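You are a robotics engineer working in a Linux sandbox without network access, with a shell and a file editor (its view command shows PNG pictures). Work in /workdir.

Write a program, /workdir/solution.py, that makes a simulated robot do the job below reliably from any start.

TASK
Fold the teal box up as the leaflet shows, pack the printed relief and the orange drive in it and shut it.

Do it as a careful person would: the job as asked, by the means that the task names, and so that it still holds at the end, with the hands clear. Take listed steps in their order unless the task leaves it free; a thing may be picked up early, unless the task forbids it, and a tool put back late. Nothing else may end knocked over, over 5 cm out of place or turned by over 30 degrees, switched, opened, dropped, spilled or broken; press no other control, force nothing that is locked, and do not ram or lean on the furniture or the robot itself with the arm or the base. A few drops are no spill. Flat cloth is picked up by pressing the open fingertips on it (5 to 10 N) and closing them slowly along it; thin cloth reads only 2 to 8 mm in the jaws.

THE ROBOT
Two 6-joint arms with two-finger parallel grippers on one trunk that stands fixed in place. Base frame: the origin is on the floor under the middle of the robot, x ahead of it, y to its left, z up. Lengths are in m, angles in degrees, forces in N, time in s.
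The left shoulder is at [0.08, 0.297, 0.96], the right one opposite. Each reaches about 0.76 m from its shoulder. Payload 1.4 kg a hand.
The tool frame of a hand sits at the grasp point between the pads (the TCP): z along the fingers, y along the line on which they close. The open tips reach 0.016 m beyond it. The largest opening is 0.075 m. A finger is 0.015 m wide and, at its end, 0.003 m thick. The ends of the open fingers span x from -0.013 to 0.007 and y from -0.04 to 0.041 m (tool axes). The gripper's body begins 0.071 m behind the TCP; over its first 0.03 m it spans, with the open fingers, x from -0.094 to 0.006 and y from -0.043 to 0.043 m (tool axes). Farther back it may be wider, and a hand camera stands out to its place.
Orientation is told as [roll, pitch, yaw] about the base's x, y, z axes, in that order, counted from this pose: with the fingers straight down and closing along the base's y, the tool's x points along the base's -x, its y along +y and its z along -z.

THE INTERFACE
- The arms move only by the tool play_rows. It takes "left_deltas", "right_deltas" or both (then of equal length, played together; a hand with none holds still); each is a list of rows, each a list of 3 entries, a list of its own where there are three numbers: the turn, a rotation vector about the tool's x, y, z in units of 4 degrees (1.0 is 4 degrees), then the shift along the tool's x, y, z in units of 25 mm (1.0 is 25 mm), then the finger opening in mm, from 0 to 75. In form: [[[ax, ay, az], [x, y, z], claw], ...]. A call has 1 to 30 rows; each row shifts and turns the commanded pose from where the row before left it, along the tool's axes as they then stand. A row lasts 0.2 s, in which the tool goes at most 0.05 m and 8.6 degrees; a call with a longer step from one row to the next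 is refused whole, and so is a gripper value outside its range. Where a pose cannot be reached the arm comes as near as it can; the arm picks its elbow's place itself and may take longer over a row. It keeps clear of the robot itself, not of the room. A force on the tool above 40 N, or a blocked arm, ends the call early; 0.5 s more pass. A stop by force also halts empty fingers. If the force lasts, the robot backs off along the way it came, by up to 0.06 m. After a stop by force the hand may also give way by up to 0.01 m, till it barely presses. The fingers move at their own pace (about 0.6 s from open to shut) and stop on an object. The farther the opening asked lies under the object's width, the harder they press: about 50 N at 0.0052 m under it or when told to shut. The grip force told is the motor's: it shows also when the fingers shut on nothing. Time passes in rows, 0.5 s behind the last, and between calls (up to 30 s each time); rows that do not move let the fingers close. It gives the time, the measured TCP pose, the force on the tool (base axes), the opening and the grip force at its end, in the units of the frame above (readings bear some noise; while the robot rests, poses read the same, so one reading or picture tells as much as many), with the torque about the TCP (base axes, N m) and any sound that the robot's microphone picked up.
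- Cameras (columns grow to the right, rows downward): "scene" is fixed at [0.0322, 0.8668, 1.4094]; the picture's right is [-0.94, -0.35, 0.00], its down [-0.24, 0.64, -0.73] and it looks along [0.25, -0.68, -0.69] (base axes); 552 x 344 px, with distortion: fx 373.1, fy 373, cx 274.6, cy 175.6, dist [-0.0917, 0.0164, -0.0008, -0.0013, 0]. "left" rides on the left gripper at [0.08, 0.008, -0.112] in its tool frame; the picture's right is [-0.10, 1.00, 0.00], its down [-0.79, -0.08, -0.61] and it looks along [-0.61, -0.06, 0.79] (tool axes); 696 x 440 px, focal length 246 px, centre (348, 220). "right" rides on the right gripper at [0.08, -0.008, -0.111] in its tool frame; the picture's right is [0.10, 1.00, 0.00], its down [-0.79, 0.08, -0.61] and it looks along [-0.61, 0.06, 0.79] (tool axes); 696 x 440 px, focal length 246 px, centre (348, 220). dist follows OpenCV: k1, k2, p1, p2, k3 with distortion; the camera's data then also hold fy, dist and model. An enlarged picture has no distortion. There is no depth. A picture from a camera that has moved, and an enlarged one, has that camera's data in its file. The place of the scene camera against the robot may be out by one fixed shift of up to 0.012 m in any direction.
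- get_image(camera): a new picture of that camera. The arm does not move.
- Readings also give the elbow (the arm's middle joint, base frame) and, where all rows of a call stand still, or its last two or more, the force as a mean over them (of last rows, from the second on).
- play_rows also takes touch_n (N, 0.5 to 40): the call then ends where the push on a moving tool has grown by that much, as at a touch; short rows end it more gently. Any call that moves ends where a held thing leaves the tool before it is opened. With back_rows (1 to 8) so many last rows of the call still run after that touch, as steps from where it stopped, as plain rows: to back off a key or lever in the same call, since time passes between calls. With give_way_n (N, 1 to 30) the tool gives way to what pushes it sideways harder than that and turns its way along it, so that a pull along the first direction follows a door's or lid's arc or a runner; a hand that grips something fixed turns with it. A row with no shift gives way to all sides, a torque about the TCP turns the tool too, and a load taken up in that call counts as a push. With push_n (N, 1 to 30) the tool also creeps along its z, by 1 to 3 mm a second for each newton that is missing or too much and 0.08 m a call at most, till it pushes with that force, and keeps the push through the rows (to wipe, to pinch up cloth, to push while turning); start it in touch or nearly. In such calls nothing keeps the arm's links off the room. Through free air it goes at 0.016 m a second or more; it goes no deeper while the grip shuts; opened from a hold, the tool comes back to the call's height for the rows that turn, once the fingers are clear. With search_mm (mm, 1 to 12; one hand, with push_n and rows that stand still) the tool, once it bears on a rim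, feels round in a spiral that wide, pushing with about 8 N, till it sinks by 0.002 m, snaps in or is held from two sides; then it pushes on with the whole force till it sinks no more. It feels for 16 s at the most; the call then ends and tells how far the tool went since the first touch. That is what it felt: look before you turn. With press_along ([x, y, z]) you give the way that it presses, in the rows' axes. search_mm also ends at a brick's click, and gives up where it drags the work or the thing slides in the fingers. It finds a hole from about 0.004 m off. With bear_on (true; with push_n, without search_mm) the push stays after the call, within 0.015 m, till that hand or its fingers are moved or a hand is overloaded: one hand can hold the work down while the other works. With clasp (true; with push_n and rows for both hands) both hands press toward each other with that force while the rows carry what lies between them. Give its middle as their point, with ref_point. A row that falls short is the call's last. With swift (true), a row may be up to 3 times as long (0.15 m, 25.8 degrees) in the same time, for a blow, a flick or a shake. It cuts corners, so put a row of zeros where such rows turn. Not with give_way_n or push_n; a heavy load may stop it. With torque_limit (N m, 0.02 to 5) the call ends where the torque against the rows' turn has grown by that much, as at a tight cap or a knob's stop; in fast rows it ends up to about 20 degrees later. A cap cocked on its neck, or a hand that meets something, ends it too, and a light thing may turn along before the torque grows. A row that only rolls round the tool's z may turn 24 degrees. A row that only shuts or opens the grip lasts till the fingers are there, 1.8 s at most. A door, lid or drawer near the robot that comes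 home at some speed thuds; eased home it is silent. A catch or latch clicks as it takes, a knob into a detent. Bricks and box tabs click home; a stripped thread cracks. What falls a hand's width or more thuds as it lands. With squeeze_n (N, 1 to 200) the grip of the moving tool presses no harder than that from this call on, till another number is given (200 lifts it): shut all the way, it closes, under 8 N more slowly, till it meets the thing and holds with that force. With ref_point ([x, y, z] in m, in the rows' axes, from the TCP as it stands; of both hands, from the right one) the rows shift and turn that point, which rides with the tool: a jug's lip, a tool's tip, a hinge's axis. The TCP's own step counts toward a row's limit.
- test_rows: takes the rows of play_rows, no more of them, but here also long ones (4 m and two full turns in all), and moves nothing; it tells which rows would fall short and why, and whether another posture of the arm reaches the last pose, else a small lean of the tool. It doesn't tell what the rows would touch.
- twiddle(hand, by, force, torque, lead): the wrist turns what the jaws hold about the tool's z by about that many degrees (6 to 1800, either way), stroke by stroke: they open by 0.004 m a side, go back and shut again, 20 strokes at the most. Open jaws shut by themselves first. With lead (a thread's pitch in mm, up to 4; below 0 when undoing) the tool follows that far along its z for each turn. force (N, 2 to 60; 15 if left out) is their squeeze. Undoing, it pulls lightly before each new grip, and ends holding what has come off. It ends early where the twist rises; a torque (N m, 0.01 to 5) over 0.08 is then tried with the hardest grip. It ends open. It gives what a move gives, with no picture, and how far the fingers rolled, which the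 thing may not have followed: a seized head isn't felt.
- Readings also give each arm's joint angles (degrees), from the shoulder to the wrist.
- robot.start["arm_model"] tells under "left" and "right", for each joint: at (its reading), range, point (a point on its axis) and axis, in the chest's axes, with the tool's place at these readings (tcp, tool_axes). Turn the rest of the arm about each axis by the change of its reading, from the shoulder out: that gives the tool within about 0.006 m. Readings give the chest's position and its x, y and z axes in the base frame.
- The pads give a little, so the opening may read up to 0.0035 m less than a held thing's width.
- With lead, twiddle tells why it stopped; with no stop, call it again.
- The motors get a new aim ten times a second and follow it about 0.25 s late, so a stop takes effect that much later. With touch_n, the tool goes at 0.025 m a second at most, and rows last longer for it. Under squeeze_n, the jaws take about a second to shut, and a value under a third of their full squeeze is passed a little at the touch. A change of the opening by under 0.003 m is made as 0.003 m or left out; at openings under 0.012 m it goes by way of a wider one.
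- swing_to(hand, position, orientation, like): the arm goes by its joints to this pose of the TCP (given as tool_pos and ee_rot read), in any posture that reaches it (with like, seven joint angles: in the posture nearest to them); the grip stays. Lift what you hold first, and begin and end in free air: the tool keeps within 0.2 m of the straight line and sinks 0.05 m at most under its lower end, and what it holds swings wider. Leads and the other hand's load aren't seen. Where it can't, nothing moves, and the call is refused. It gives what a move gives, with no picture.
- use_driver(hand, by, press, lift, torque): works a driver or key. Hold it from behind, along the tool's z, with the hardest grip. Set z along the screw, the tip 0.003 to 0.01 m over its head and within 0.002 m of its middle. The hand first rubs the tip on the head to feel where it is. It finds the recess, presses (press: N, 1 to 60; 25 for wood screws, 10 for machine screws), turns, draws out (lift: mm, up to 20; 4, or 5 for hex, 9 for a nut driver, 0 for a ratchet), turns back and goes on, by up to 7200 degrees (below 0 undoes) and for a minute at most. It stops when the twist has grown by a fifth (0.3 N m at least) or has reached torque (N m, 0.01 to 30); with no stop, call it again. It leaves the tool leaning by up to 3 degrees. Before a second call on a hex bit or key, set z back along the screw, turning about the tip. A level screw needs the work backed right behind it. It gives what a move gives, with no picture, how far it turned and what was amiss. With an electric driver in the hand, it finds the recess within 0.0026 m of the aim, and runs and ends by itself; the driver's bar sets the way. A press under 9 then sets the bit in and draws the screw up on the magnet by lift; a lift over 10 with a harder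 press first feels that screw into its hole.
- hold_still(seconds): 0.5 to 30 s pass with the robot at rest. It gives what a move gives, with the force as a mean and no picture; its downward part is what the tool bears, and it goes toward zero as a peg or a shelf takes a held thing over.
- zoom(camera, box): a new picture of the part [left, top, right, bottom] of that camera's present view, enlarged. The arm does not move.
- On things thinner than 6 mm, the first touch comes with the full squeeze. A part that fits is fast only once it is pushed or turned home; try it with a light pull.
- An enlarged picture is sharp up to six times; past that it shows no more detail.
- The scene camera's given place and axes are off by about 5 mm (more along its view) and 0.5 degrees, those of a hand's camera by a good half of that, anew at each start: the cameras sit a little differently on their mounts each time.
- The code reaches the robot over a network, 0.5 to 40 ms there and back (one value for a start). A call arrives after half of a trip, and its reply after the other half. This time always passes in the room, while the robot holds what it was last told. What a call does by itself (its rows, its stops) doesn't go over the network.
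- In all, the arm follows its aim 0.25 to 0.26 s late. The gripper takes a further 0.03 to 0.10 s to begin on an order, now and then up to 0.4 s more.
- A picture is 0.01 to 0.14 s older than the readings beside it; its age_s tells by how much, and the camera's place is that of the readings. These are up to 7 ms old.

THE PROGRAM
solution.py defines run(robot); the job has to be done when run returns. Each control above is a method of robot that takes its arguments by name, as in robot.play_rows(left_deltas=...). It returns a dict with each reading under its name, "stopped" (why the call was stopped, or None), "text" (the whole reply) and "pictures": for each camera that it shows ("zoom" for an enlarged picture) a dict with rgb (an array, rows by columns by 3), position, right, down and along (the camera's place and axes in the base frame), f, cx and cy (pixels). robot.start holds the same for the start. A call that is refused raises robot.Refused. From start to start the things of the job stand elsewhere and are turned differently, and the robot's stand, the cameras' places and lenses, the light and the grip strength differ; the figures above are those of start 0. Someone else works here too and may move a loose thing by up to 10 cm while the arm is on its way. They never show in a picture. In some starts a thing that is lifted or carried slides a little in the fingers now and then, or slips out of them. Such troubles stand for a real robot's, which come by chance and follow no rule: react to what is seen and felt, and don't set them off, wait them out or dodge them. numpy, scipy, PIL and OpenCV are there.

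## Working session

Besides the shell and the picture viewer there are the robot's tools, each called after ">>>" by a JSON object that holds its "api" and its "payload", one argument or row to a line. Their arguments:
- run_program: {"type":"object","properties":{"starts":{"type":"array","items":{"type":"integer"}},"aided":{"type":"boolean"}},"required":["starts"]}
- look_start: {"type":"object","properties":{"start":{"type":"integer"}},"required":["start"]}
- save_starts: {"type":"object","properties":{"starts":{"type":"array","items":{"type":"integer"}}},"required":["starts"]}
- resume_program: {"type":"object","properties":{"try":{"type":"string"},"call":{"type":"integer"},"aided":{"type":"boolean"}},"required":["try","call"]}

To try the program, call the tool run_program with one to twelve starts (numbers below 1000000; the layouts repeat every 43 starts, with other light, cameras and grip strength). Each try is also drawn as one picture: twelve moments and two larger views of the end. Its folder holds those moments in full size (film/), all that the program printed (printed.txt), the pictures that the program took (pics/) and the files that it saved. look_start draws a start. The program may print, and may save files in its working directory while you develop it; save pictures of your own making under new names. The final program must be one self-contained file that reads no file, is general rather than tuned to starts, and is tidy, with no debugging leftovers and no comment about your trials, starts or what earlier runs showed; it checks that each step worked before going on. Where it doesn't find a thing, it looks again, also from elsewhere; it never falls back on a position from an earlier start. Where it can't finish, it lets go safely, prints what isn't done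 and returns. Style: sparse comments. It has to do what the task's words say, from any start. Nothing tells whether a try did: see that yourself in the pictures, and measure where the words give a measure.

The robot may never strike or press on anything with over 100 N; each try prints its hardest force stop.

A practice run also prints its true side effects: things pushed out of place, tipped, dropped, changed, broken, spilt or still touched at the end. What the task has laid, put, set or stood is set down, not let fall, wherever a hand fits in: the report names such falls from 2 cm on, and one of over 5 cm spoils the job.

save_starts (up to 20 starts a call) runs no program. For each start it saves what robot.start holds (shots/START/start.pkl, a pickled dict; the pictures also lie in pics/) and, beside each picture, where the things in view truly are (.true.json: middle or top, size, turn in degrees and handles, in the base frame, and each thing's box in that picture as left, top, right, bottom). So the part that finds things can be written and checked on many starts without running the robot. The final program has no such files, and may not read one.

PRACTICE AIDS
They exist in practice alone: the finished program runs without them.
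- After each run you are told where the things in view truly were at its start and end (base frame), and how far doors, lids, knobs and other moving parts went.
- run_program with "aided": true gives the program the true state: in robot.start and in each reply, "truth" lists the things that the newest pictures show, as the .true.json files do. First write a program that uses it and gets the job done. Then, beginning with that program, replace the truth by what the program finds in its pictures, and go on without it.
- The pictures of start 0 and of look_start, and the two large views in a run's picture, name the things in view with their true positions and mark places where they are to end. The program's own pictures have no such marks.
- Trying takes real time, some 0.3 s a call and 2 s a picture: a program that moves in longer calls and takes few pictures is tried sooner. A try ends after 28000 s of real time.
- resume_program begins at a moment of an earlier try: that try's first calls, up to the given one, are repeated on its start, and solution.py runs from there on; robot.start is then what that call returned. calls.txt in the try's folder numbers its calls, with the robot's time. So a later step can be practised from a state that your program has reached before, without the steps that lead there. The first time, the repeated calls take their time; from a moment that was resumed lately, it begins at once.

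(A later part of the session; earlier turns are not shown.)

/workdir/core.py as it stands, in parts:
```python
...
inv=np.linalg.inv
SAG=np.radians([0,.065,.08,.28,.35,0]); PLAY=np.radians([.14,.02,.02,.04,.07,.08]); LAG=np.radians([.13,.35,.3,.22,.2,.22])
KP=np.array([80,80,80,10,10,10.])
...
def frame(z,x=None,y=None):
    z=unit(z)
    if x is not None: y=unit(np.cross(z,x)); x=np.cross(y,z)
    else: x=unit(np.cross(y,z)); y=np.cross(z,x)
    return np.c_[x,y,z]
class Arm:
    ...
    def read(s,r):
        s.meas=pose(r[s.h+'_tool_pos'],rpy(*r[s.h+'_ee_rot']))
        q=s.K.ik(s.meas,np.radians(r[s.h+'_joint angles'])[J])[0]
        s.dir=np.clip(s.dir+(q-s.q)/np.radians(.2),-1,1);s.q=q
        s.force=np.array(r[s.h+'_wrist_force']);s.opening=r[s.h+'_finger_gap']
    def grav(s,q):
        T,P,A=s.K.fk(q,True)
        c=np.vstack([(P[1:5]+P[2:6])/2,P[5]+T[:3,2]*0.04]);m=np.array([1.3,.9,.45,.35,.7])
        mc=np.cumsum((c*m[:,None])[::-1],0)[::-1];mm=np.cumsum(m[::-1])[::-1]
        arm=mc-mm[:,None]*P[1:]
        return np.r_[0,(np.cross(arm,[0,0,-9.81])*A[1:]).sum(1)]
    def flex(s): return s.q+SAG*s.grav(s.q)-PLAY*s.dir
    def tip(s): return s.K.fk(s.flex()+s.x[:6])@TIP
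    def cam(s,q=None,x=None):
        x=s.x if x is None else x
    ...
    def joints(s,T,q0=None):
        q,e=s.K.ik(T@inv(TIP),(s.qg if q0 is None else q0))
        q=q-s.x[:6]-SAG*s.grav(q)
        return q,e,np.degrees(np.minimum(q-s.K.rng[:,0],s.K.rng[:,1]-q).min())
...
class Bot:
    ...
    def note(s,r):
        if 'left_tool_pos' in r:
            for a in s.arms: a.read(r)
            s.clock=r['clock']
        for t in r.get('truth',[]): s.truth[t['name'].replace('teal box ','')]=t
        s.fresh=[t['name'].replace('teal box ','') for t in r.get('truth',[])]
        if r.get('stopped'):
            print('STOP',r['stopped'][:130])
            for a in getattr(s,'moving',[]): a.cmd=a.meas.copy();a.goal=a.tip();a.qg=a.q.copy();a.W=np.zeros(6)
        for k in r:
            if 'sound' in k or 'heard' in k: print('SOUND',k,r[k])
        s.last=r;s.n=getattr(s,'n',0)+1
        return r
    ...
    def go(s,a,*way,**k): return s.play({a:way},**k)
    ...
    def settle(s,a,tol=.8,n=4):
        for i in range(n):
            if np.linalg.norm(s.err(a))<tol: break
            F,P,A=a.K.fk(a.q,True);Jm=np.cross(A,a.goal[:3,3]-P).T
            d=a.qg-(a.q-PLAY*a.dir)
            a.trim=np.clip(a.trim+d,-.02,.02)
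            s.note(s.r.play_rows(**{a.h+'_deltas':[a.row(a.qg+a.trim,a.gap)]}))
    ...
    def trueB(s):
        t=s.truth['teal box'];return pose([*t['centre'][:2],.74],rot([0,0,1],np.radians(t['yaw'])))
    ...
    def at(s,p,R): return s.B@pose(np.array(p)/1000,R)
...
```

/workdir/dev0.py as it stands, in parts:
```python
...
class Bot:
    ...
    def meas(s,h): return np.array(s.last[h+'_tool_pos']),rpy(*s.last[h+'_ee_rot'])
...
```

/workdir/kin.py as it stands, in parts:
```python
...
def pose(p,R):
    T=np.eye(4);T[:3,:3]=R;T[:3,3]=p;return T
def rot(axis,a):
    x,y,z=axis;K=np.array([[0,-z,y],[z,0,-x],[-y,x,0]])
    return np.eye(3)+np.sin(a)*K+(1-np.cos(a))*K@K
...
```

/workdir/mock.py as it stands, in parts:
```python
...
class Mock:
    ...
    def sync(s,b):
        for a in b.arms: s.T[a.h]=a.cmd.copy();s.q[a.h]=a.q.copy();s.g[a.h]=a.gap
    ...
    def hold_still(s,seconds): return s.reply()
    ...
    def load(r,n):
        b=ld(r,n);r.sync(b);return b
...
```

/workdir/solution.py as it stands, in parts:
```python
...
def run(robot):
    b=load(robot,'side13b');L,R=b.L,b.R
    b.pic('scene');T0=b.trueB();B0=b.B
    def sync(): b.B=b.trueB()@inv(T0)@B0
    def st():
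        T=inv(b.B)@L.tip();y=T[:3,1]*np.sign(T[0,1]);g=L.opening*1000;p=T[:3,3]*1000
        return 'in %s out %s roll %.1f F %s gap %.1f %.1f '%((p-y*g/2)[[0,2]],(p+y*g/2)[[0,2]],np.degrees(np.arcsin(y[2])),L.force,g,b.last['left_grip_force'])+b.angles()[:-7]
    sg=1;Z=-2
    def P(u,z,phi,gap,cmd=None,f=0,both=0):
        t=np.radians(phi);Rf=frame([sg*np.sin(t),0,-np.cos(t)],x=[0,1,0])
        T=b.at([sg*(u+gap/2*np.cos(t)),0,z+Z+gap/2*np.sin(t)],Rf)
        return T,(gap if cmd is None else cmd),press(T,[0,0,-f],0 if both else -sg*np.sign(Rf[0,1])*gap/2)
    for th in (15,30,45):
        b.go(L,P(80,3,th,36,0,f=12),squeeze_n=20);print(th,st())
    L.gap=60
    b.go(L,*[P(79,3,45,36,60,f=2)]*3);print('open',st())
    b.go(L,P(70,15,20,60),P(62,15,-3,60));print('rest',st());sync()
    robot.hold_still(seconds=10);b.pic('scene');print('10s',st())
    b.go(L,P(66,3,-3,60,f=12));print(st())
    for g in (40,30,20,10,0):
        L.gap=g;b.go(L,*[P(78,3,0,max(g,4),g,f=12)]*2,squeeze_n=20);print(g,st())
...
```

>>> {"api": "resume_program", "payload": {
  "try": "runs/022_start13",
  "call": 69,
  "aided": true
}}

```text
start 13: the program crashed; ended at 98 s after 8 calls; force stops 0; side effects: none; picture: runs/023_start13/film.png
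truly, at the start (base frame, m): teal box middle [0.419, 0.055, 0.741], turned -10.0 degrees; printed relief middle [0.403, -0.168, 0.752], turned 171.0 degrees; teal box inside top [0.419, 0.056, 0.743], turned -10.0 degrees; orange drive middle [0.538, -0.239, 0.749], turned 114.0 degrees; teal box left side middle [0.317, 0.073, 0.741], turned to 0.0 degrees (shut 90.0, open 0.0); teal box left back ear middle [0.337, 0.179, 0.741], turned to 0.0 degrees (shut 90.0, open 0.0); teal box left front ear middle [0.298, -0.035, 0.741], turned to -0.0 degrees (shut 90.0, open 0.0); teal box back wall middle [0.438, 0.161, 0.741], turned to -0.0 degrees (shut 90.0, open 0.0); teal box front wall middle [0.399, -0.052, 0.741], turned to -0.0 degrees (shut 90.0, open 0.0); teal box wall top middle [0.395, -0.076, 0.741], turned to 0.0 degrees (shut 90.0, open 0.0); teal box inner wall middle [0.39, -0.1, 0.741], turned to 0.0 degrees (shut 90.0, open 0.0); teal box right side middle [0.52, 0.036, 0.741], turned to 0.0 degrees (shut 90.0, open 0.0); teal box left lid wing middle [0.365, 0.282, 0.741], turned to 0.0 degrees (shut 90.0, open 0.0); teal box right back ear middle [0.539, 0.142, 0.741], turned to 0.0 degrees (shut 90.0, open 0.0); teal box lid middle [0.457, 0.262, 0.741], turned to 0.0 degrees (shut 90.0, open 0.0); teal box right front ear middle [0.5, -0.072, 0.741], turned to -0.0 degrees (shut 90.0, open 0.0)
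truly, at the end (base frame, m): teal box middle [0.37, 0.113, 0.741], turned -16.0 degrees; printed relief middle [0.403, -0.168, 0.752], turned 171.0 degrees; teal box inside top [0.371, 0.115, 0.743], turned -16.0 degrees; orange drive middle [0.538, -0.239, 0.749], turned 114.0 degrees; teal box right side middle [0.465, 0.086, 0.755], turned to 38.1 degrees (shut 90.0, open 0.0); teal box right back ear middle [0.494, 0.19, 0.755], turned to 0.3 degrees (shut 90.0, open 0.0); teal box right front ear middle [0.436, -0.02, 0.755], turned to 0.2 degrees (shut 90.0, open 0.0); teal box front wall middle [0.341, 0.009, 0.742], turned to 0.6 degrees (shut 90.0, open 0.0); teal box back wall middle [0.399, 0.217, 0.741], turned to 0.0 degrees (shut 90.0, open 0.0); teal box wall top middle [0.335, -0.015, 0.742], turned to 0.0 degrees (shut 90.0, open 0.0); teal box inner wall middle [0.328, -0.039, 0.742], turned to 0.0 degrees (shut 90.0, open 0.0); teal box left side middle [0.271, 0.141, 0.742], turned to 0.1 degrees (shut 90.0, open 0.0); teal box right lid wing middle [0.518, 0.294, 0.742], turned to 0.0 degrees (shut 90.0, open 0.0); teal box left back ear middle [0.3, 0.244, 0.742], turned to 0.3 degrees (shut 90.0, open 0.0); teal box left front ear middle [0.242, 0.034, 0.742], turned to 0.3 degrees (shut 90.0, open 0.0); teal box lid middle [0.427, 0.316, 0.741], turned to -0.0 degrees (shut 90.0, open 0.0)
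truly, parts that move: teal box left side turns from 90 (shut) to 0 (open) degrees: 0 at the start, 0 to 0.1 on the way, 0.1 at the end; teal box left back ear turns from 90 (shut) to 0 (open) degrees: 0 at the start, 0 to 0.3 on the way, 0.3 at the end; teal box left front ear turns from 90 (shut) to 0 (open) degrees: -0 at the start, -0 to 0.4 on the way, 0.3 at the end; teal box back wall turns from 90 (shut) to 0 (open) degrees: -0 at the start, -0 to 0.1 on the way, 0 at the end; teal box front wall turns from 90 (shut) to 0 (open) degrees: -0 at the start, -0 to 0.7 on the way, 0.6 at the end; teal box wall top turns from 90 (shut) to 0 (open) degrees: 0 at the start, 0 to 0 on the way, 0 at the end; teal box inner wall turns from 90 (shut) to 0 (open) degrees: 0 at the start, 0 to 0 on the way, 0 at the end; teal box right side turns from 90 (shut) to 0 (open) degrees: 0 at the start, 0 to 77.6 on the way, 38.1 at the end
15 in [79.2  0.4] out [113.7   9.4] roll 14.6 F [ 0.8 -2.2 12.9] gap 35.7 16.1 rs=44 | box [0.373, 0.112, 0.741] -15.0
30 in [77.8 -0.1] out [108.6  17.4] roll 29.6 F [-0.9 -0.3 14.1] gap 35.5 16.3 rs=60 | box [0.373, 0.112, 0.741] -15.0
45 in [77.8  1.4] out [100.4  23.7] roll 44.6 F [-4.3  0.8 16.7] gap 31.7 15.7 rs=78 | box [0.374, 0.112, 0.741] -15.0
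open in [77.3  1.4] out [117.4  45.4] roll 47.6 F [-1.2 -1.1  5.6] gap 59.5 0.0 fw=1 rs=38 | box [0.372, 0.112, 0.741] -15.0
rest in [62.4 11.2] out [122.2   8. ] roll -3.0 F [-3.   0.9 -0.2] gap 59.9 0.0 fw=1 rs=38 | box [0.37, 0.113, 0.741] -16.0
Traceback (most recent call last):
  File "solution.py", line 20, in run
    robot.hold_still(seconds=10);b.pic('scene');print('10s',st())
                                                            ~~^^
  File "solution.py", line 9, in st
    return 'in %s out %s roll %.1f F %s gap %.1f %.1f '%((p-y*g/2)[[0,2]],(p+y*g/2)[[0,2]],np.degrees(np.arcsin(y[2])),L.force,g,b.last['left_grip_force'])+b.angles()[:-7]
                                                                                                                                 ~~~~~~^^^^^^^^^^^^^^^^^^^
KeyError: 'left_grip_force'
```

```bash
cd /workdir; sed -i "s/s.opening=r\[s.h+'_finger_gap'\]/s.opening=r[s.h+'_finger_gap'];s.grip=r[s.h+'_grip_force']/" core.py; sed -i "s/b.last\['left_grip_force'\]/getattr(L,'grip',0)/; s/    robot.hold_still(seconds=10);b.pic('scene');print('10s',st())//" solution.py; python3 mock.py 13 2>&1| grep -E "REACH|Error|time"
```

```text
time 28.699999999999964
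```

>>> {"api": "resume_program", "payload": {
  "try": "runs/022_start13",
  "call": 69,
  "aided": true
}}

```text
start 13: the program ran to its end; ended at 136 s after 28 calls; force stops 0; side effects: none; picture: runs/024_start13/film.png
truly, at the start (base frame, m): teal box middle [0.419, 0.055, 0.741], turned -10.0 degrees; printed relief middle [0.403, -0.168, 0.752], turned 171.0 degrees; teal box inside top [0.419, 0.056, 0.743], turned -10.0 degrees; orange drive middle [0.538, -0.239, 0.749], turned 114.0 degrees; teal box left side middle [0.317, 0.073, 0.741], turned to 0.0 degrees (shut 90.0, open 0.0); teal box left back ear middle [0.337, 0.179, 0.741], turned to 0.0 degrees (shut 90.0, open 0.0); teal box left front ear middle [0.298, -0.035, 0.741], turned to -0.0 degrees (shut 90.0, open 0.0); teal box back wall middle [0.438, 0.161, 0.741], turned to -0.0 degrees (shut 90.0, open 0.0); teal box front wall middle [0.399, -0.052, 0.741], turned to -0.0 degrees (shut 90.0, open 0.0); teal box wall top middle [0.395, -0.076, 0.741], turned to 0.0 degrees (shut 90.0, open 0.0); teal box inner wall middle [0.39, -0.1, 0.741], turned to 0.0 degrees (shut 90.0, open 0.0); teal box right side middle [0.52, 0.036, 0.741], turned to 0.0 degrees (shut 90.0, open 0.0); teal box left lid wing middle [0.365, 0.282, 0.741], turned to 0.0 degrees (shut 90.0, open 0.0); teal box right back ear middle [0.539, 0.142, 0.741], turned to 0.0 degrees (shut 90.0, open 0.0); teal box lid middle [0.457, 0.262, 0.741], turned to 0.0 degrees (shut 90.0, open 0.0); teal box right front ear middle [0.5, -0.072, 0.741], turned to -0.0 degrees (shut 90.0, open 0.0)
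truly, at the end (base frame, m): teal box middle [0.371, 0.114, 0.741], turned -17.0 degrees; printed relief middle [0.403, -0.168, 0.752], turned 171.0 degrees; teal box inside top [0.371, 0.115, 0.743], turned -17.0 degrees; orange drive middle [0.538, -0.239, 0.749], turned 114.0 degrees; teal box right side middle [0.456, 0.088, 0.762], turned to 67.6 degrees (shut 90.0, open 0.0); teal box right front ear middle [0.424, -0.018, 0.761], turned to 0.1 degrees (shut 90.0, open 0.0); teal box right back ear middle [0.488, 0.191, 0.761], turned to 0.3 degrees (shut 90.0, open 0.0); teal box front wall middle [0.339, 0.01, 0.742], turned to 0.2 degrees (shut 90.0, open 0.0); teal box back wall middle [0.402, 0.217, 0.742], turned to 0.1 degrees (shut 90.0, open 0.0); teal box wall top middle [0.332, -0.014, 0.742], turned to 0.0 degrees (shut 90.0, open 0.0); teal box inner wall middle [0.325, -0.037, 0.742], turned to 0.0 degrees (shut 90.0, open 0.0); teal box left side middle [0.272, 0.144, 0.742], turned to 0.4 degrees (shut 90.0, open 0.0); teal box right lid wing middle [0.522, 0.291, 0.742], turned to 0.1 degrees (shut 90.0, open 0.0); teal box left front ear middle [0.24, 0.038, 0.742], turned to 0.4 degrees (shut 90.0, open 0.0); teal box left back ear middle [0.303, 0.247, 0.742], turned to 0.3 degrees (shut 90.0, open 0.0); teal box lid middle [0.432, 0.316, 0.742], turned to -0.1 degrees (shut 90.0, open 0.0)
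truly, parts that move: teal box left side turns from 90 (shut) to 0 (open) degrees: 0 at the start, 0 to 0.4 on the way, 0.4 at the end; teal box left back ear turns from 90 (shut) to 0 (open) degrees: 0 at the start, 0 to 0.3 on the way, 0.3 at the end; teal box left front ear turns from 90 (shut) to 0 (open) degrees: -0 at the start, -0 to 0.4 on the way, 0.4 at the end; teal box back wall turns from 90 (shut) to 0 (open) degrees: -0 at the start, -0 to 0.1 on the way, 0.1 at the end; teal box front wall turns from 90 (shut) to 0 (open) degrees: -0 at the start, -0 to 0.7 on the way, 0.2 at the end; teal box wall top turns from 90 (shut) to 0 (open) degrees: 0 at the start, 0 to 0 on the way, 0 at the end; teal box inner wall turns from 90 (shut) to 0 (open) degrees: 0 at the start, 0 to 0 on the way, 0 at the end; teal box right side turns from 90 (shut) to 0 (open) degrees: 0 at the start, 0 to 128.3 on the way, 67.6 at the end
15 in [79.   0.4] out [113.6   9.2] roll 14.4 F [ 0.6 -0.5 14.4] gap 35.7 15.9 rs=44 | box [0.373, 0.112, 0.741] -15.0
30 in [77.7 -0.2] out [108.7  17.6] roll 29.9 F [-1.  -0.3 14.2] gap 35.7 16.3 rs=60 | box [0.373, 0.112, 0.741] -15.0
45 in [78.   1.4] out [100.7  23.8] roll 44.7 F [-4.6 -0.3 16.4] gap 31.9 16.1 rs=78 | box [0.374, 0.112, 0.741] -15.0
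open in [77.3  1.4] out [117.5  45.1] roll 47.4 F [-1.8 -0.8  6.4] gap 59.5 0.0 fw=1 rs=38 | box [0.372, 0.113, 0.741] -15.0
rest in [61.7 11.3] out [121.5   8.2] roll -3.0 F [-2.3  0.5 -0.3] gap 59.9 0.0 fw=1 rs=38 | box [0.371, 0.113, 0.741] -16.0
in [62.9 -0.4] out [122.3  -4. ] roll -3.5 F [-3.6  1.8 12.2] gap 59.5 0.0 fw=1 rs=38 | box [0.371, 0.113, 0.741] -16.0
40 in [67.1 -0.8] out [113.3  -2.3] roll -1.9 F [ 0.2 -0.1 13.2] gap 46.2 6.8 fw=1 rs=39 | box [0.374, 0.112, 0.741] -15.0
30 in [73.9 -0.9] out [107.3  -1.1] roll -0.3 F [-0.4  0.7 13.9] gap 33.4 1.3 fw=1 rs=48 | box [0.372, 0.113, 0.741] -16.0
STOP stopped in row 2 (left hand): the held thing left the tool; the commanded pose is now the measured one
20 in [76.4  1.9] out [96.   1.8] roll -0.2 F [0.6 0.3 0.8] gap 19.6 4.0 rs=64 | box [0.37, 0.114, 0.742] -16.0
10 in [76.3 -1. ] out [86.9 -1.1] roll -0.7 F [ 1.7  0.4 14.5] gap 10.6 4.0 rs=76 | box [0.371, 0.114, 0.741] -16.0
0 in [76.3 -0.7] out [78.8 -0.7] roll -0.6 F [ 0.5  1.4 13.3] gap 2.5 22.7 fw=1 rs=89 | box [0.371, 0.114, 0.741] -16.0
dump side13c after call 81
0 in [76.6 -0.5] out [79.1 -0.6] roll -0.8 F [-0.9  1.8 11.5] gap 2.5 23.0 fw=1 rs=89 | box [0.371, 0.114, 0.741] -16.0
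rest in [65.6  3. ] out [126.    2.8] roll -0.2 F [-0.7  0.4  0. ] gap 60.4 0.0 rs=47 | box [0.366, 0.116, 0.742] -17.0
25 in [73.5 -0.2] out [75.8  0.8] roll 23.9 F [-2.1 -0.4 14.5] gap 2.5 24.5 rs=114 | box [0.369, 0.114, 0.741] -16.0
rest in [65.   2.5] out [124.9   2.6] roll 0.1 F [-2.   1.9 -0.1] gap 59.9 0.0 rs=59 | box [0.368, 0.115, 0.741] -17.0
50 in [74.1 -2.4] out [79.4  3.6] roll 48.9 F [-4.3  0.7 20.5] gap 8.0 24.4 rs=128 | box [0.369, 0.114, 0.741] -16.0
rest in [65.8  2.8] out [125.7   2.8] roll -0.0 F [ 1.7 -0.5 -1.1] gap 59.9 0.0 rs=68 | box [0.371, 0.114, 0.741] -17.0
20s in [65.8  2.8] out [125.7   2.8] roll -0.0 F [ 1.7 -0.5 -1.1] gap 59.9 0.0 rs=68 | box [0.371, 0.114, 0.741] -17.0
```

```bash
cd /workdir
python3 - <<'E'
s=open('solution.py').read()
s=s.replace("load(robot,'side13b')","load(robot,'side13c')")
a=s.index("    for th in (15,30,45)")
s=s[:a]+'''    b.go(L,P(76,3,0,30,30,f=2),P(66,8,0,60));sync()
    b.go(L,P(66,3,0,60,f=12))
    for g in (30,10,0):
        L.gap=g;b.go(L,*[P(78,3,0,max(g,4),g,f=12)]*2,squeeze_n=20)
    b.note(robot.hold_still(seconds=30));print(st())
    b.go(L,P(76,3,0,30,30,f=2),P(66,8,0,60));print('rest after 30s',st());sync()
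    b.go(L,P(32,8,10,75),P(32,3,10,75,f=12));print(st())
    for th in (70,90,110,125,140,150,160,170,178):
        a=np.radians(th);x,z=49.5+25*np.cos(a)+1.5*np.sin(a),25*np.sin(a)-1.5-1.5*np.cos(a)
        b.go(L,P(32,3,np.degrees(np.arctan2(z,x)),np.hypot(x,z),f=15),squeeze_n=30);print(th,st())
    b.go(L,P(32,3,25,50,f=8),P(32,15,15,75));print('rest',st())
'''
open('solution.py','w').write(s)
E
python3 mock.py 13 2>&1| grep -E "REACH|Error|time"
```

```text
time 16.09999999999999
```

>>> {"api": "resume_program", "payload": {
  "try": "runs/024_start13",
  "call": 81,
  "aided": true
}}

```text
start 13: the program ran to its end; ended at 145 s after 19 calls; force stops 1, the hardest at 40 N; side effects: none; picture: runs/025_start13/film.png
truly, at the start (base frame, m): teal box middle [0.419, 0.055, 0.741], turned -10.0 degrees; printed relief middle [0.403, -0.168, 0.752], turned 171.0 degrees; teal box inside top [0.419, 0.056, 0.743], turned -10.0 degrees; orange drive middle [0.538, -0.239, 0.749], turned 114.0 degrees; teal box left side middle [0.317, 0.073, 0.741], turned to 0.0 degrees (shut 90.0, open 0.0); teal box left back ear middle [0.337, 0.179, 0.741], turned to 0.0 degrees (shut 90.0, open 0.0); teal box left front ear middle [0.298, -0.035, 0.741], turned to -0.0 degrees (shut 90.0, open 0.0); teal box back wall middle [0.438, 0.161, 0.741], turned to -0.0 degrees (shut 90.0, open 0.0); teal box front wall middle [0.399, -0.052, 0.741], turned to -0.0 degrees (shut 90.0, open 0.0); teal box wall top middle [0.395, -0.076, 0.741], turned to 0.0 degrees (shut 90.0, open 0.0); teal box inner wall middle [0.39, -0.1, 0.741], turned to 0.0 degrees (shut 90.0, open 0.0); teal box right side middle [0.52, 0.036, 0.741], turned to 0.0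 degrees (shut 90.0, open 0.0); teal box left lid wing middle [0.365, 0.282, 0.741], turned to 0.0 degrees (shut 90.0, open 0.0); teal box right back ear middle [0.539, 0.142, 0.741], turned to 0.0 degrees (shut 90.0, open 0.0); teal box lid middle [0.457, 0.262, 0.741], turned to 0.0 degrees (shut 90.0, open 0.0); teal box right front ear middle [0.5, -0.072, 0.741], turned to -0.0 degrees (shut 90.0, open 0.0)
truly, at the end (base frame, m): teal box middle [0.327, 0.129, 0.741], turned -20.0 degrees; printed relief middle [0.403, -0.168, 0.752], turned 171.0 degrees; teal box inside top [0.327, 0.131, 0.743], turned -20.0 degrees; orange drive middle [0.538, -0.239, 0.749], turned 114.0 degrees; teal box right side middle [0.419, 0.096, 0.756], turned to 40.9 degrees (shut 90.0, open 0.0); teal box right back ear middle [0.455, 0.197, 0.756], turned to 0.3 degrees (shut 90.0, open 0.0); teal box right front ear middle [0.381, -0.008, 0.756], turned to 0.2 degrees (shut 90.0, open 0.0); teal box back wall middle [0.363, 0.231, 0.742], turned to 0.0 degrees (shut 90.0, open 0.0); teal box front wall middle [0.29, 0.027, 0.742], turned to 0.3 degrees (shut 90.0, open 0.0); teal box wall top middle [0.281, 0.004, 0.742], turned to -0.0 degrees (shut 90.0, open 0.0); teal box inner wall middle [0.273, -0.019, 0.742], turned to 0.0 degrees (shut 90.0, open 0.0); teal box left side middle [0.23, 0.164, 0.742], turned to 0.4 degrees (shut 90.0, open 0.0); teal box right lid wing middle [0.487, 0.299, 0.742], turned to 0.3 degrees (shut 90.0, open 0.0); teal box left back ear middle [0.266, 0.265, 0.742], turned to 0.4 degrees (shut 90.0, open 0.0); teal box left front ear middle [0.192, 0.06, 0.742], turned to 0.3 degrees (shut 90.0, open 0.0); teal box lid middle [0.399,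 0.328, 0.742], turned to -0.0 degrees (shut 90.0, open 0.0)
truly, parts that move: teal box left side turns from 90 (shut) to 0 (open) degrees: 0 at the start, 0 to 0.4 on the way, 0.4 at the end; teal box left back ear turns from 90 (shut) to 0 (open) degrees: 0 at the start, 0 to 0.5 on the way, 0.4 at the end; teal box left front ear turns from 90 (shut) to 0 (open) degrees: -0 at the start, -0 to 0.4 on the way, 0.3 at the end; teal box back wall turns from 90 (shut) to 0 (open) degrees: -0 at the start, -0 to 0.6 on the way, 0 at the end; teal box front wall turns from 90 (shut) to 0 (open) degrees: -0 at the start, -0 to 0.7 on the way, 0.3 at the end; teal box wall top turns from 90 (shut) to 0 (open) degrees: 0 at the start, 0 to 0 on the way, -0 at the end; teal box inner wall turns from 90 (shut) to 0 (open) degrees: 0 at the start, 0 to 0 on the way, 0 at the end; teal box right side turns from 90 (shut) to 0 (open) degrees: 0 at the start, 0 to 90.1 on the way, 40.9 at the end
in [78.5 -0.5] out [81.  -0.5] roll 0.1 F [-0.5  1.  14.3] gap 2.5 24.0 rs=90 | box [0.37, 0.114, 0.741] -17.0
rest after 30s in [68.   7.1] out [128.    8.1] roll 1.0 F [0.2 0.2 0.4] gap 60.0 0.0 rs=52 | box [0.366, 0.116, 0.741] -17.0
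in [35.1  0.2] out [108.5  13.9] roll 10.6 F [ 0.8 -0.8 15.5] gap 74.7 0.0 rs=52 | box [0.364, 0.117, 0.741] -17.0
STOP stopped in row 2 (left hand): the force on the tool passed its limit at 40 N (the readings are from after the stop); the commanded
70 in [41.6  2.5] out [103.3  17.7] roll 13.8 F [0.  1.6 1.3] gap 63.6 0.6 rs=51 | box [0.359, 0.119, 0.742] -18.0
90 in [38.7 -0.1] out [88.9 24.5] roll 26.1 F [ 2.9  0.  12.9] gap 55.9 0.1 rs=60 | box [0.353, 0.121, 0.741] -19.0
110 in [38.6 -0.4] out [80.5 23.3] roll 29.5 F [ 3.2 -0.2 11.1] gap 48.1 0.1 rs=59 | box [0.344, 0.123, 0.741] -19.0
125 in [37.3 -1.3] out [75.1 20.2] roll 29.7 F [ 3.5  0.3 10.1] gap 43.5 1.9 rs=54 | box [0.337, 0.125, 0.741] -19.0
140 in [41.1  1.4] out [73.1 19. ] roll 28.9 F [ 2.8  1.  12. ] gap 36.5 10.0 rs=50 | box [0.331, 0.127, 0.741] -19.0
150 in [42.7  3.2] out [73.1 18.1] roll 26.1 F [ 2.3 -0.6 13.7] gap 33.8 13.0 rs=48 | box [0.331, 0.127, 0.741] -19.0
160 in [45.1  4.3] out [74.3 15.3] roll 20.6 F [ 1.1  0.9 16.6] gap 31.2 17.4 rs=44 | box [0.331, 0.127, 0.742] -19.0
170 in [47.   5.1] out [76.  12.1] roll 13.6 F [ 1.3  0.1 16.5] gap 29.8 19.8 rs=38 | box [0.331, 0.127, 0.742] -19.0
178 in [49.9  4.8] out [78.2  8. ] roll 6.3 F [ 0.7 -0.3 16.8] gap 28.5 21.5 bw=1 rs=32 | box [0.331, 0.127, 0.743] -19.0
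rest in [28.   8.5] out [100.8  26.3] roll 13.7 F [-0.5  0.4  0.1] gap 74.9 0.1 rs=41 | box [0.327, 0.129, 0.741] -20.0
```

```bash
cd /workdir; python3 - <<'E'
s=open('solution.py').read()
a=s.index("    b.go(L,P(66,3,0,60,f=12))")
s=s[:a]+'''    b.go(L,P(36,8,0,75));b.settle(L);b.go(L,P(36,3,0,75,f=18));print(st())
    D=45.5
    for th in (55,65,75,85,95,105,115,125,135,145,155,165,172,180):
        a=np.radians(th);r=24
        x,z=D+r*np.cos(a)+1.5*np.sin(a),r*np.sin(a)-1.5-1.5*np.cos(a);ph=np.arctan2(z,x);g=np.hypot(x,z)
        if th<115: ph=np.radians((th-50)*.48);g=D*np.cos(ph)+42*np.cos(a-ph)+1.5
        b.go(L,P(36,3,np.degrees(ph),g,f=18),squeeze_n=30);print(th,st())
    b.go(L,P(36,3,25,50,f=8),P(36,15,10,75));print('rest',st())
'''
open('solution.py','w').write(s)
E
python3 mock.py 13 2>&1| grep -E "REACH|Error|time"
```

```text
time 15.89999999999999
```

>>> {"api": "resume_program", "payload": {
  "try": "runs/024_start13",
  "call": 81,
  "aided": true
}}

```text
start 13: the program ran to its end; ended at 117 s after 22 calls; force stops 0; side effects: none; picture: runs/026_start13/film.png
truly, at the start (base frame, m): teal box middle [0.419, 0.055, 0.741], turned -10.0 degrees; printed relief middle [0.403, -0.168, 0.752], turned 171.0 degrees; teal box inside top [0.419, 0.056, 0.743], turned -10.0 degrees; orange drive middle [0.538, -0.239, 0.749], turned 114.0 degrees; teal box left side middle [0.317, 0.073, 0.741], turned to 0.0 degrees (shut 90.0, open 0.0); teal box left back ear middle [0.337, 0.179, 0.741], turned to 0.0 degrees (shut 90.0, open 0.0); teal box left front ear middle [0.298, -0.035, 0.741], turned to -0.0 degrees (shut 90.0, open 0.0); teal box back wall middle [0.438, 0.161, 0.741], turned to -0.0 degrees (shut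 90.0, open 0.0); teal box front wall middle [0.399, -0.052, 0.741], turned to -0.0 degrees (shut 90.0, open 0.0); teal box wall top middle [0.395, -0.076, 0.741], turned to 0.0 degrees (shut 90.0, open 0.0); teal box inner wall middle [0.39, -0.1, 0.741], turned to 0.0 degrees (shut 90.0, open 0.0); teal box right side middle [0.52, 0.036, 0.741], turned to 0.0 degrees (shut 90.0, open 0.0); teal box left lid wing middle [0.365, 0.282, 0.741], turned to 0.0 degrees (shut 90.0, open 0.0); teal box right back ear middle [0.539, 0.142, 0.741], turned to 0.0 degrees (shut 90.0, open 0.0); teal box lid middle [0.457, 0.262, 0.741], turned to 0.0 degrees (shut 90.0, open 0.0); teal box right front ear middle [0.5, -0.072, 0.741], turned to -0.0 degrees (shut 90.0, open 0.0)
truly, at the end (base frame, m): teal box middle [0.338, 0.127, 0.742], turned -20.0 degrees; printed relief middle [0.403, -0.168, 0.752], turned 171.0 degrees; teal box inside top [0.338, 0.129, 0.743], turned -20.0 degrees; orange drive middle [0.538, -0.239, 0.749], turned 114.0 degrees; teal box right side middle [0.428, 0.094, 0.757], turned to 45.3 degrees (shut 90.0, open 0.0); teal box right back ear middle [0.465, 0.195, 0.757], turned to 0.3 degrees (shut 90.0, open 0.0); teal box right front ear middle [0.39, -0.01, 0.757], turned to 0.2 degrees (shut 90.0, open 0.0); teal box front wall middle [0.3, 0.025, 0.742], turned to 0.8 degrees (shut 90.0, open 0.0); teal box back wall middle [0.375, 0.229, 0.742], turned to -0.0 degrees (shut 90.0, open 0.0); teal box wall top middle [0.292, 0.002, 0.742], turned to -0.0 degrees (shut 90.0, open 0.0); teal box inner wall middle [0.283, -0.021, 0.742], turned to -0.0 degrees (shut 90.0, open 0.0); teal box left side middle [0.241, 0.162, 0.742], turned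 to 0.3 degrees (shut 90.0, open 0.0); teal box right lid wing middle [0.499, 0.296, 0.742], turned to 0.1 degrees (shut 90.0, open 0.0); teal box left back ear middle [0.278, 0.263, 0.742], turned to 0.3 degrees (shut 90.0, open 0.0); teal box left front ear middle [0.203, 0.059, 0.742], turned to 0.4 degrees (shut 90.0, open 0.0); teal box lid middle [0.41, 0.325, 0.741], turned to 0.0 degrees (shut 90.0, open 0.0)
truly, parts that move: teal box left side turns from 90 (shut) to 0 (open) degrees: 0 at the start, 0 to 0.3 on the way, 0.3 at the end; teal box left back ear turns from 90 (shut) to 0 (open) degrees: 0 at the start, 0 to 0.3 on the way, 0.3 at the end; teal box left front ear turns from 90 (shut) to 0 (open) degrees: -0 at the start, -0 to 0.4 on the way, 0.4 at the end; teal box back wall turns from 90 (shut) to 0 (open) degrees: -0 at the start, -0 to 0.2 on the way, -0 at the end; teal box front wall turns from 90 (shut) to 0 (open) degrees: -0 at the start, -0 to 0.8 on the way, 0.8 at the end; teal box wall top turns from 90 (shut) to 0 (open) degrees: 0 at the start, 0 to 0 on the way, -0 at the end; teal box inner wall turns from 90 (shut) to 0 (open) degrees: 0 at the start, 0 to 0 on the way, -0 at the end; teal box right side turns from 90 (shut) to 0 (open) degrees: 0 at the start, 0 to 88.9 on the way, 45.3 at the end
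in [34.3 -0.9] out [109.3  -1.1] roll -0.2 F [-2.   1.6 22.2] gap 75.0 0.1 rs=45 | box [0.367, 0.115, 0.741] -17.0
55 in [34.1 -1. ] out [108.9   1.8] roll 2.1 F [ 1.4  0.3 20.2] gap 74.9 0.1 rs=46 | box [0.367, 0.115, 0.741] -17.0
65 in [35.8 -0.6] out [104.9   7.8] roll 6.9 F [ 0.7 -1.5 20.6] gap 69.7 0.1 fw=1 rs=55 | box [0.367, 0.115, 0.741] -17.0
75 in [37.8 -0.7] out [100.9  13.2] roll 12.4 F [-0.1 -1.  20.2] gap 64.6 0.1 fw=1 rs=62 | box [0.366, 0.116, 0.741] -17.0
85 in [39.3 -0.6] out [96.7 17.4] roll 17.4 F [ 0.6  0.2 19.5] gap 60.2 0.1 fw=1 rs=67 | box [0.365, 0.116, 0.741] -17.0
95 in [40.  -0.6] out [91.7 20.7] roll 22.4 F [ 1.2  0.7 18. ] gap 55.9 0.1 fw=1 rs=71 | box [0.363, 0.117, 0.741] -18.0
105 in [38.9 -2.4] out [83.9 20.2] roll 26.7 F [ 1.  -0.1 18.6] gap 50.3 0.1 fw=1 rs=74 | box [0.358, 0.119, 0.741] -18.0
115 in [41.6 -2.4] out [78.1 19.1] roll 30.6 F [ 3.1 -1.1 16.9] gap 42.4 0.1 fw=1 rs=72 | box [0.35, 0.121, 0.741] -18.0
125 in [43.1 -2.4] out [76.3 17.6] roll 31.0 F [ 3.2 -1.8 14.4] gap 38.8 2.5 rs=68 | box [0.346, 0.123, 0.741] -19.0
135 in [45.7 -1.4] out [75.5 16.5] roll 31.0 F [ 3.  -1.9 14. ] gap 34.8 5.2 rs=64 | box [0.342, 0.125, 0.741] -20.0
145 in [47.4  0.7] out [75.5 16.7] roll 29.7 F [ 2.2  0.2 16.6] gap 32.3 14.8 rs=65 | box [0.342, 0.125, 0.741] -20.0
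155 in [47.5  2.1] out [74.2 14.6] roll 25.0 F [ 0.7  0.3 18.2] gap 29.5 17.6 rs=62 | box [0.342, 0.125, 0.741] -20.0
165 in [49.1  4.5] out [74.3 13. ] roll 18.6 F [ 1.1  1.1 21.1] gap 26.6 24.5 rs=59 | box [0.342, 0.125, 0.741] -20.0
172 in [52.8  5.5] out [78.  11.1] roll 12.6 F [ 0.1  0.1 20.4] gap 25.8 25.1 rs=53 | box [0.342, 0.125, 0.741] -20.0
180 in [55.4  5. ] out [80.9  7.2] roll 4.8 F [-0.2  1.1 20.2] gap 25.6 26.7 rs=45 | box [0.342, 0.125, 0.742] -20.0
rest in [34.4  8.5] out [108.3  21. ] roll 9.6 F [-1.5  0.8 -0.2] gap 75.0 0.0 fw=1 rs=45 | box [0.338, 0.127, 0.742] -20.0
```

```bash
cd /workdir
python3 - <<'E'
s=open('core.py').read()
s=s.replace("    def flex(s): return s.q+SAG*s.grav(s.q)-PLAY*s.dir","""    def flex(s):
        d=getattr(s,'qc',s.q)-s.q;tau=KP*np.sign(d)*np.maximum(np.abs(d)-LAG,0)
        return s.q+SAG*(s.grav(s.q)-tau)-PLAY*s.dir""")
s=s.replace("a.cmd=a.meas.copy();a.goal=a.tip()","a.cmd=a.meas.copy();a.qc=a.q.copy();a.goal=a.tip()")
open('core.py','w').write(s)
s=open('solution.py').read()
s=s.replace("b.B=b.trueB()@inv(T0)@B0","b.B=b.trueB()").replace("Z=-2","Z=0").replace("T=inv(b.B)@L.tip()","T=inv(b.trueB())@L.tip()")
a=s.index("    D=45.5")
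s=s[:a]+'''    D=45.5
    for g in (68,61,55,49): b.go(L,P(36,3,0,g,f=18),squeeze_n=30);print(g,st())
    for ph in (10,20,28): b.go(L,P(36,3,ph,D*np.cos(np.radians(ph))+3,f=18));print(ph,st())
    for th in (125,135,145,155,165,172,180):
        a=np.radians(th);r=23
        x,z=D+r*np.cos(a)+1.5*np.sin(a),r*np.sin(a)-1.5-1.5*np.cos(a);ph=np.arctan2(z,x);g=np.hypot(x,z)
        b.go(L,P(36,3,np.degrees(ph),g,f=22));print(th,st())
    b.go(L,P(36,3,25,50,f=8),P(36,15,10,75));print('rest',st())
'''
open('solution.py','w').write(s)
E
python3 mock.py 13 2>&1| grep -E "REACH|Error|time"
```

```text
time 16.29999999999999
```

>>> {"api": "resume_program", "payload": {
  "try": "runs/024_start13",
  "call": 81,
  "aided": true
}}

```text
start 13: the program ran to its end; ended at 118 s after 23 calls; force stops 0; side effects: none; picture: runs/027_start13/film.png
truly, at the start (base frame, m): teal box middle [0.419, 0.055, 0.741], turned -10.0 degrees; printed relief middle [0.403, -0.168, 0.752], turned 171.0 degrees; teal box inside top [0.419, 0.056, 0.743], turned -10.0 degrees; orange drive middle [0.538, -0.239, 0.749], turned 114.0 degrees; teal box left side middle [0.317, 0.073, 0.741], turned to 0.0 degrees (shut 90.0, open 0.0); teal box left back ear middle [0.337, 0.179, 0.741], turned to 0.0 degrees (shut 90.0, open 0.0); teal box left front ear middle [0.298, -0.035, 0.741], turned to -0.0 degrees (shut 90.0, open 0.0); teal box back wall middle [0.438, 0.161, 0.741], turned to -0.0 degrees (shut 90.0, open 0.0); teal box front wall middle [0.399, -0.052, 0.741], turned to -0.0 degrees (shut 90.0, open 0.0); teal box wall top middle [0.395, -0.076, 0.741], turned to 0.0 degrees (shut 90.0, open 0.0); teal box inner wall middle [0.39, -0.1, 0.741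], turned to 0.0 degrees (shut 90.0, open 0.0); teal box right side middle [0.52, 0.036, 0.741], turned to 0.0 degrees (shut 90.0, open 0.0); teal box left lid wing middle [0.365, 0.282, 0.741], turned to 0.0 degrees (shut 90.0, open 0.0); teal box right back ear middle [0.539, 0.142, 0.741], turned to 0.0 degrees (shut 90.0, open 0.0); teal box lid middle [0.457, 0.262, 0.741], turned to 0.0 degrees (shut 90.0, open 0.0); teal box right front ear middle [0.5, -0.072, 0.741], turned to -0.0 degrees (shut 90.0, open 0.0)
truly, at the end (base frame, m): teal box middle [0.353, 0.118, 0.741], turned -18.0 degrees; printed relief middle [0.403, -0.168, 0.752], turned 171.0 degrees; teal box inside top [0.353, 0.12, 0.743], turned -18.0 degrees; orange drive middle [0.538, -0.239, 0.749], turned 114.0 degrees; teal box right side middle [0.436, 0.091, 0.762], turned to 74.7 degrees (shut 90.0, open 0.0); teal box right back ear middle [0.47, 0.193, 0.762], turned to -1.3 degrees (shut 90.0, open 0.0); teal box right front ear middle [0.402, -0.014, 0.762], turned to -1.3 degrees (shut 90.0, open 0.0); teal box back wall middle [0.387, 0.221, 0.742], turned to 0.0 degrees (shut 90.0, open 0.0); teal box front wall middle [0.319, 0.015, 0.742], turned to 0.2 degrees (shut 90.0, open 0.0); teal box wall top middle [0.311, -0.008, 0.742], turned to -0.0 degrees (shut 90.0, open 0.0); teal box left side middle [0.255, 0.15, 0.742], turned to 0.3 degrees (shut 90.0, open 0.0); teal box inner wall middle [0.304, -0.032, 0.742], turned to -0.0 degrees (shut 90.0, open 0.0); teal box right lid wing middle [0.508, 0.293, 0.742], turned to 0.1 degrees (shut 90.0, open 0.0); teal box left back ear middle [0.289, 0.253, 0.742], turned to 0.4 degrees (shut 90.0, open 0.0); teal box lid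 middle [0.419, 0.319, 0.742], turned to -0.0 degrees (shut 90.0, open 0.0); teal box left front ear middle [0.221, 0.046, 0.742], turned to 0.3 degrees (shut 90.0, open 0.0)
truly, parts that move: teal box left side turns from 90 (shut) to 0 (open) degrees: 0 at the start, 0 to 0.3 on the way, 0.3 at the end; teal box left back ear turns from 90 (shut) to 0 (open) degrees: 0 at the start, 0 to 0.4 on the way, 0.4 at the end; teal box left front ear turns from 90 (shut) to 0 (open) degrees: -0 at the start, -0 to 0.4 on the way, 0.3 at the end; teal box back wall turns from 90 (shut) to 0 (open) degrees: -0 at the start, -0 to 0.5 on the way, 0 at the end; teal box front wall turns from 90 (shut) to 0 (open) degrees: -0 at the start, -0 to 0.8 on the way, 0.2 at the end; teal box wall top turns from 90 (shut) to 0 (open) degrees: 0 at the start, 0 to 0 on the way, -0 at the end; teal box inner wall turns from 90 (shut) to 0 (open) degrees: 0 at the start, 0 to 0 on the way, -0 at the end; teal box right side turns from 90 (shut) to 0 (open) degrees: 0 at the start, 0 to 135.7 on the way, 74.7 at the end
in [40.8  4. ] out [115.8   5. ] roll 0.7 F [ 1.1 -0.2 21.6] gap 75.0 0.1 fw=1 rs=45 lid=-1 | box [0.364, 0.116, 0.741] -17.0
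68 in [40.9  4. ] out [109.    5.2] roll 1.1 F [ 1.3 -0.8 20. ] gap 68.2 0.2 fw=1 rs=52 | box [0.364, 0.116, 0.741] -17.0
61 in [42.2  3.8] out [103.2   5.1] roll 1.2 F [ 1.3  0.1 19.5] gap 61.0 1.6 fw=1 rs=62 | box [0.364, 0.116, 0.741] -17.0
55 in [43.   4.1] out [99.2  5.7] roll 1.7 F [ 1.1 -1.2 19.4] gap 56.2 0.5 fw=1 rs=68 | box [0.364, 0.116, 0.741] -17.0
49 in [43.   3.9] out [92.6  5.2] roll 1.5 F [ 0.8 -0.9 19.5] gap 49.6 0.9 fw=1 rs=77 | box [0.364, 0.116, 0.741] -17.0
10 in [43.8  4.2] out [92.2 14. ] roll 11.5 F [-0.1  0.8 18.8] gap 49.4 0.1 fw=1 rs=87 | box [0.364, 0.116, 0.741] -17.0
20 in [43.   4.3] out [86.1 21. ] roll 21.2 F [ 0.5 -0.1 17.8] gap 46.2 0.1 fw=1 rs=98 | box [0.364, 0.116, 0.741] -17.0
28 in [41.1  3.4] out [78.6 24.1] roll 29.0 F [ 2.   0.6 19.1] gap 42.8 0.0 fw=1 rs=108 | box [0.364, 0.116, 0.741] -17.0
125 in [42.4  3.8] out [74.6 22.1] roll 29.6 F [ 1.   0.  22.8] gap 37.0 0.1 fw=1 rs=115 | box [0.364, 0.116, 0.741] -17.0
135 in [42.6  3.6] out [72.2 19.9] roll 28.8 F [-0.8  1.3 23.8] gap 33.8 0.1 fw=1 rs=119 | box [0.364, 0.116, 0.741] -17.0
145 in [44.4  4.6] out [72.  18.8] roll 27.3 F [-0.9  1.  21.7] gap 31.0 1.5 fw=1 rs=126 | box [0.364, 0.116, 0.741] -17.0
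155 in [44.6  4.9] out [70.1 15.8] roll 23.2 F [-2.1  0.6 22.1] gap 27.7 4.2 rs=135 rbe=-2 rfe=-2 | box [0.364, 0.116, 0.741] -17.0
165 in [49.7  4.9] out [74.  12.5] roll 17.4 F [-0.4  0.3 21. ] gap 25.5 4.4 rs=136 rbe=-3 rfe=-3 | box [0.364, 0.116, 0.741] -17.0
172 in [54.6  4.7] out [77.3  9.5] roll 12.0 F [-1.8  0.4 20.4] gap 23.2 4.2 rs=134 rbe=-1 rfe=-1 | box [0.364, 0.116, 0.741] -17.0
180 in [59.7  4.3] out [83.5  6.4] roll 5.0 F [-0.5 -0.1 22.9] gap 23.9 9.3 rs=97 rbe=-1 rfe=-1 | box [0.364, 0.116, 0.741] -17.0
rest in [47.1  9.5] out [120.7  22.1] roll 9.7 F [-1.4  1.1 -0.8] gap 74.7 0.0 rs=75 rbe=-1 rfe=-1 | box [0.353, 0.118, 0.741] -18.0
```

```bash
cd /workdir
cat > maps2.py <<'E'
import pickle
from core import *
st=pickle.load(open('shots/13/start.pkl','rb'));a=Arm(st,'left')
def ok(p,Rf,y=0):
    T=pose(p,Rf);az=np.arctan2(p[1]-.3,p[0]-.06)
    q0=a.K.at.copy();q0[0]=az;q0[1]=1.2;q0[2]=1;q0[3]=0;q0[4]=np.pi/2;q0[5]=0
    q,e,m=a.joints(T,q0)
    return e<1e-3 and m>5
print(np.degrees(a.K.rng.T), np.degrees(a.K.at))
for name,d in (('top to +x (near flap)',[1,0,0]),('top to -x (far flap)',[-1,0,0]),('top to -y (lid flap)',[0,-1,0]),('top to +y (front)',[0,1,0])):
    d=np.array(d,float);t=np.cross([0,0,1],d);print(name)
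    for x in (.52,.47,.42,.37,.32,.27,.22):
        row=[]
        for y in (.5,.4,.3,.2,.1,0,-.1):
            best=[]
            for lam in ((0,),(-25,25)):
                bb=-1
                for l in lam:
                  for sx in (1,-1):
                    if l*sx<0: continue
                    m=-1
                    for ph in range(0,61,10):
                        R0=rot(d,0)@frame([0,0,-1],x=sx*t)
                        R0=R0@rot([0,1,0],-np.radians(abs(l)))
                        Rf=rot(t,np.radians(ph))@R0
                        if not ok(np.array([x,y,.743]),Rf): break
                        m=ph
                    bb=max(bb,m)
                best.append(bb)
            row.append('%3d/%3d'%tuple(best))
        print(x,' '.join(row))
E
python3 maps2.py
```

```text
[[-148.  -88.    2.  -88.    2. -118.]
 [ 173.  118.  175.   88.  178.  118.]] [35.8 24.8 81.  74.3 90.2 35.9]
top to +x (near flap)
0.52  10/ 10  10/ 10  10/ 10  10/ 10  10/ 10  -1/  0  -1/ -1
0.47  10/ 20  20/ 20  20/ 20  20/ 20  10/ 20   0/ 10  -1/  0
0.42  20/ 30  30/ 30  30/ 20  30/ 30  20/ 30  10/ 20  -1/ 10
0.37  30/ 40  30/ 40  30/ 30  30/ 40  30/ 40  20/ 30  -1/ 20
0.32  30/ 40  40/ 40  40/ 40  40/ 40  30/ 40  20/ 40   0/ 30
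0.27  40/ 50  50/ 50  50/ 50  50/ 50  40/ 50  30/ 50  10/ 50
0.22  50/ 60  60/ 60  60/ 60  60/ 60  50/ 60  40/ 60  20/ 60
top to -x (far flap)
0.52  60/ 60  60/ 60  60/ 60  60/ 60  60/ 60  -1/ 60  -1/ -1
0.47  60/ 60  60/ 50  60/ 60  60/ 50  60/ 60  60/ 60  -1/ 60
0.42  60/ 50  60/ 50  50/ 50  60/ 50  60/ 50  60/ 60  -1/ 60
0.37  60/ 50  50/ 40  40/ 50  50/ 40  60/ 50  60/ 60  -1/ 60
0.32  60/ 50  50/ 30  30/ 30  50/ 30  60/ 50  60/ 60  60/ 60
0.27  60/ 50  60/ 20  20/ 20  60/ 20  60/ 50  60/ 60  60/ 60
0.22  60/ 30  60/  0  10/ 10  60/  0  60/ 30  60/ 60  60/ 40
top to -y (lid flap)
0.52  -1/ 60  60/ 60  40/ 60  10/ 60  -1/ 40  -1/ 10  -1/ -1
0.47  60/ 60  60/ 60  50/ 60  30/ 60  10/ 50  -1/ 20  -1/  0
0.42  60/ 60  60/ 60  60/ 60  40/ 60  30/ 50  10/ 30  -1/ 10
0.37  60/ 60  60/ 60  60/ 60  50/ 60  30/ 50  20/ 30   0/ 10
0.32  60/ 60  60/ 60  60/ 60  60/ 60  40/ 50  20/ 40   0/ 20
0.27  60/ 50  60/ 60  60/ 60  60/ 60  40/ 50  30/ 40  10/ 20
0.22  60/ 20  60/  0  60/ -1  60/ 60  50/ 50  30/ 40  10/ 20
top to +y (front)
0.52  -1/ 40  10/ 60  40/ 60  60/ 60  -1/ 60  -1/ 60  -1/ -1
0.47  10/ 50  30/ 60  50/ 60  60/ 60  60/ 60  -1/ 60  -1/ 60
0.42  30/ 50  40/ 60  60/ 60  60/ 60  60/ 60  60/ 60  -1/ 60
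0.37  30/ 50  50/ 60  60/ 60  60/ 60  60/ 60  60/ 60  60/ 60
0.32  40/ 50  60/ 60  60/ 60  60/ 60  60/ 60  60/ 60  60/ 60
0.27  40/ 50  60/ 60  60/ 60  60/ 60  60/ 50  60/ 50  60/ 60
0.22  50/ 50  60/ 60  60/ -1  60/  0  60/ 20  60/ 50  60/ 50
```

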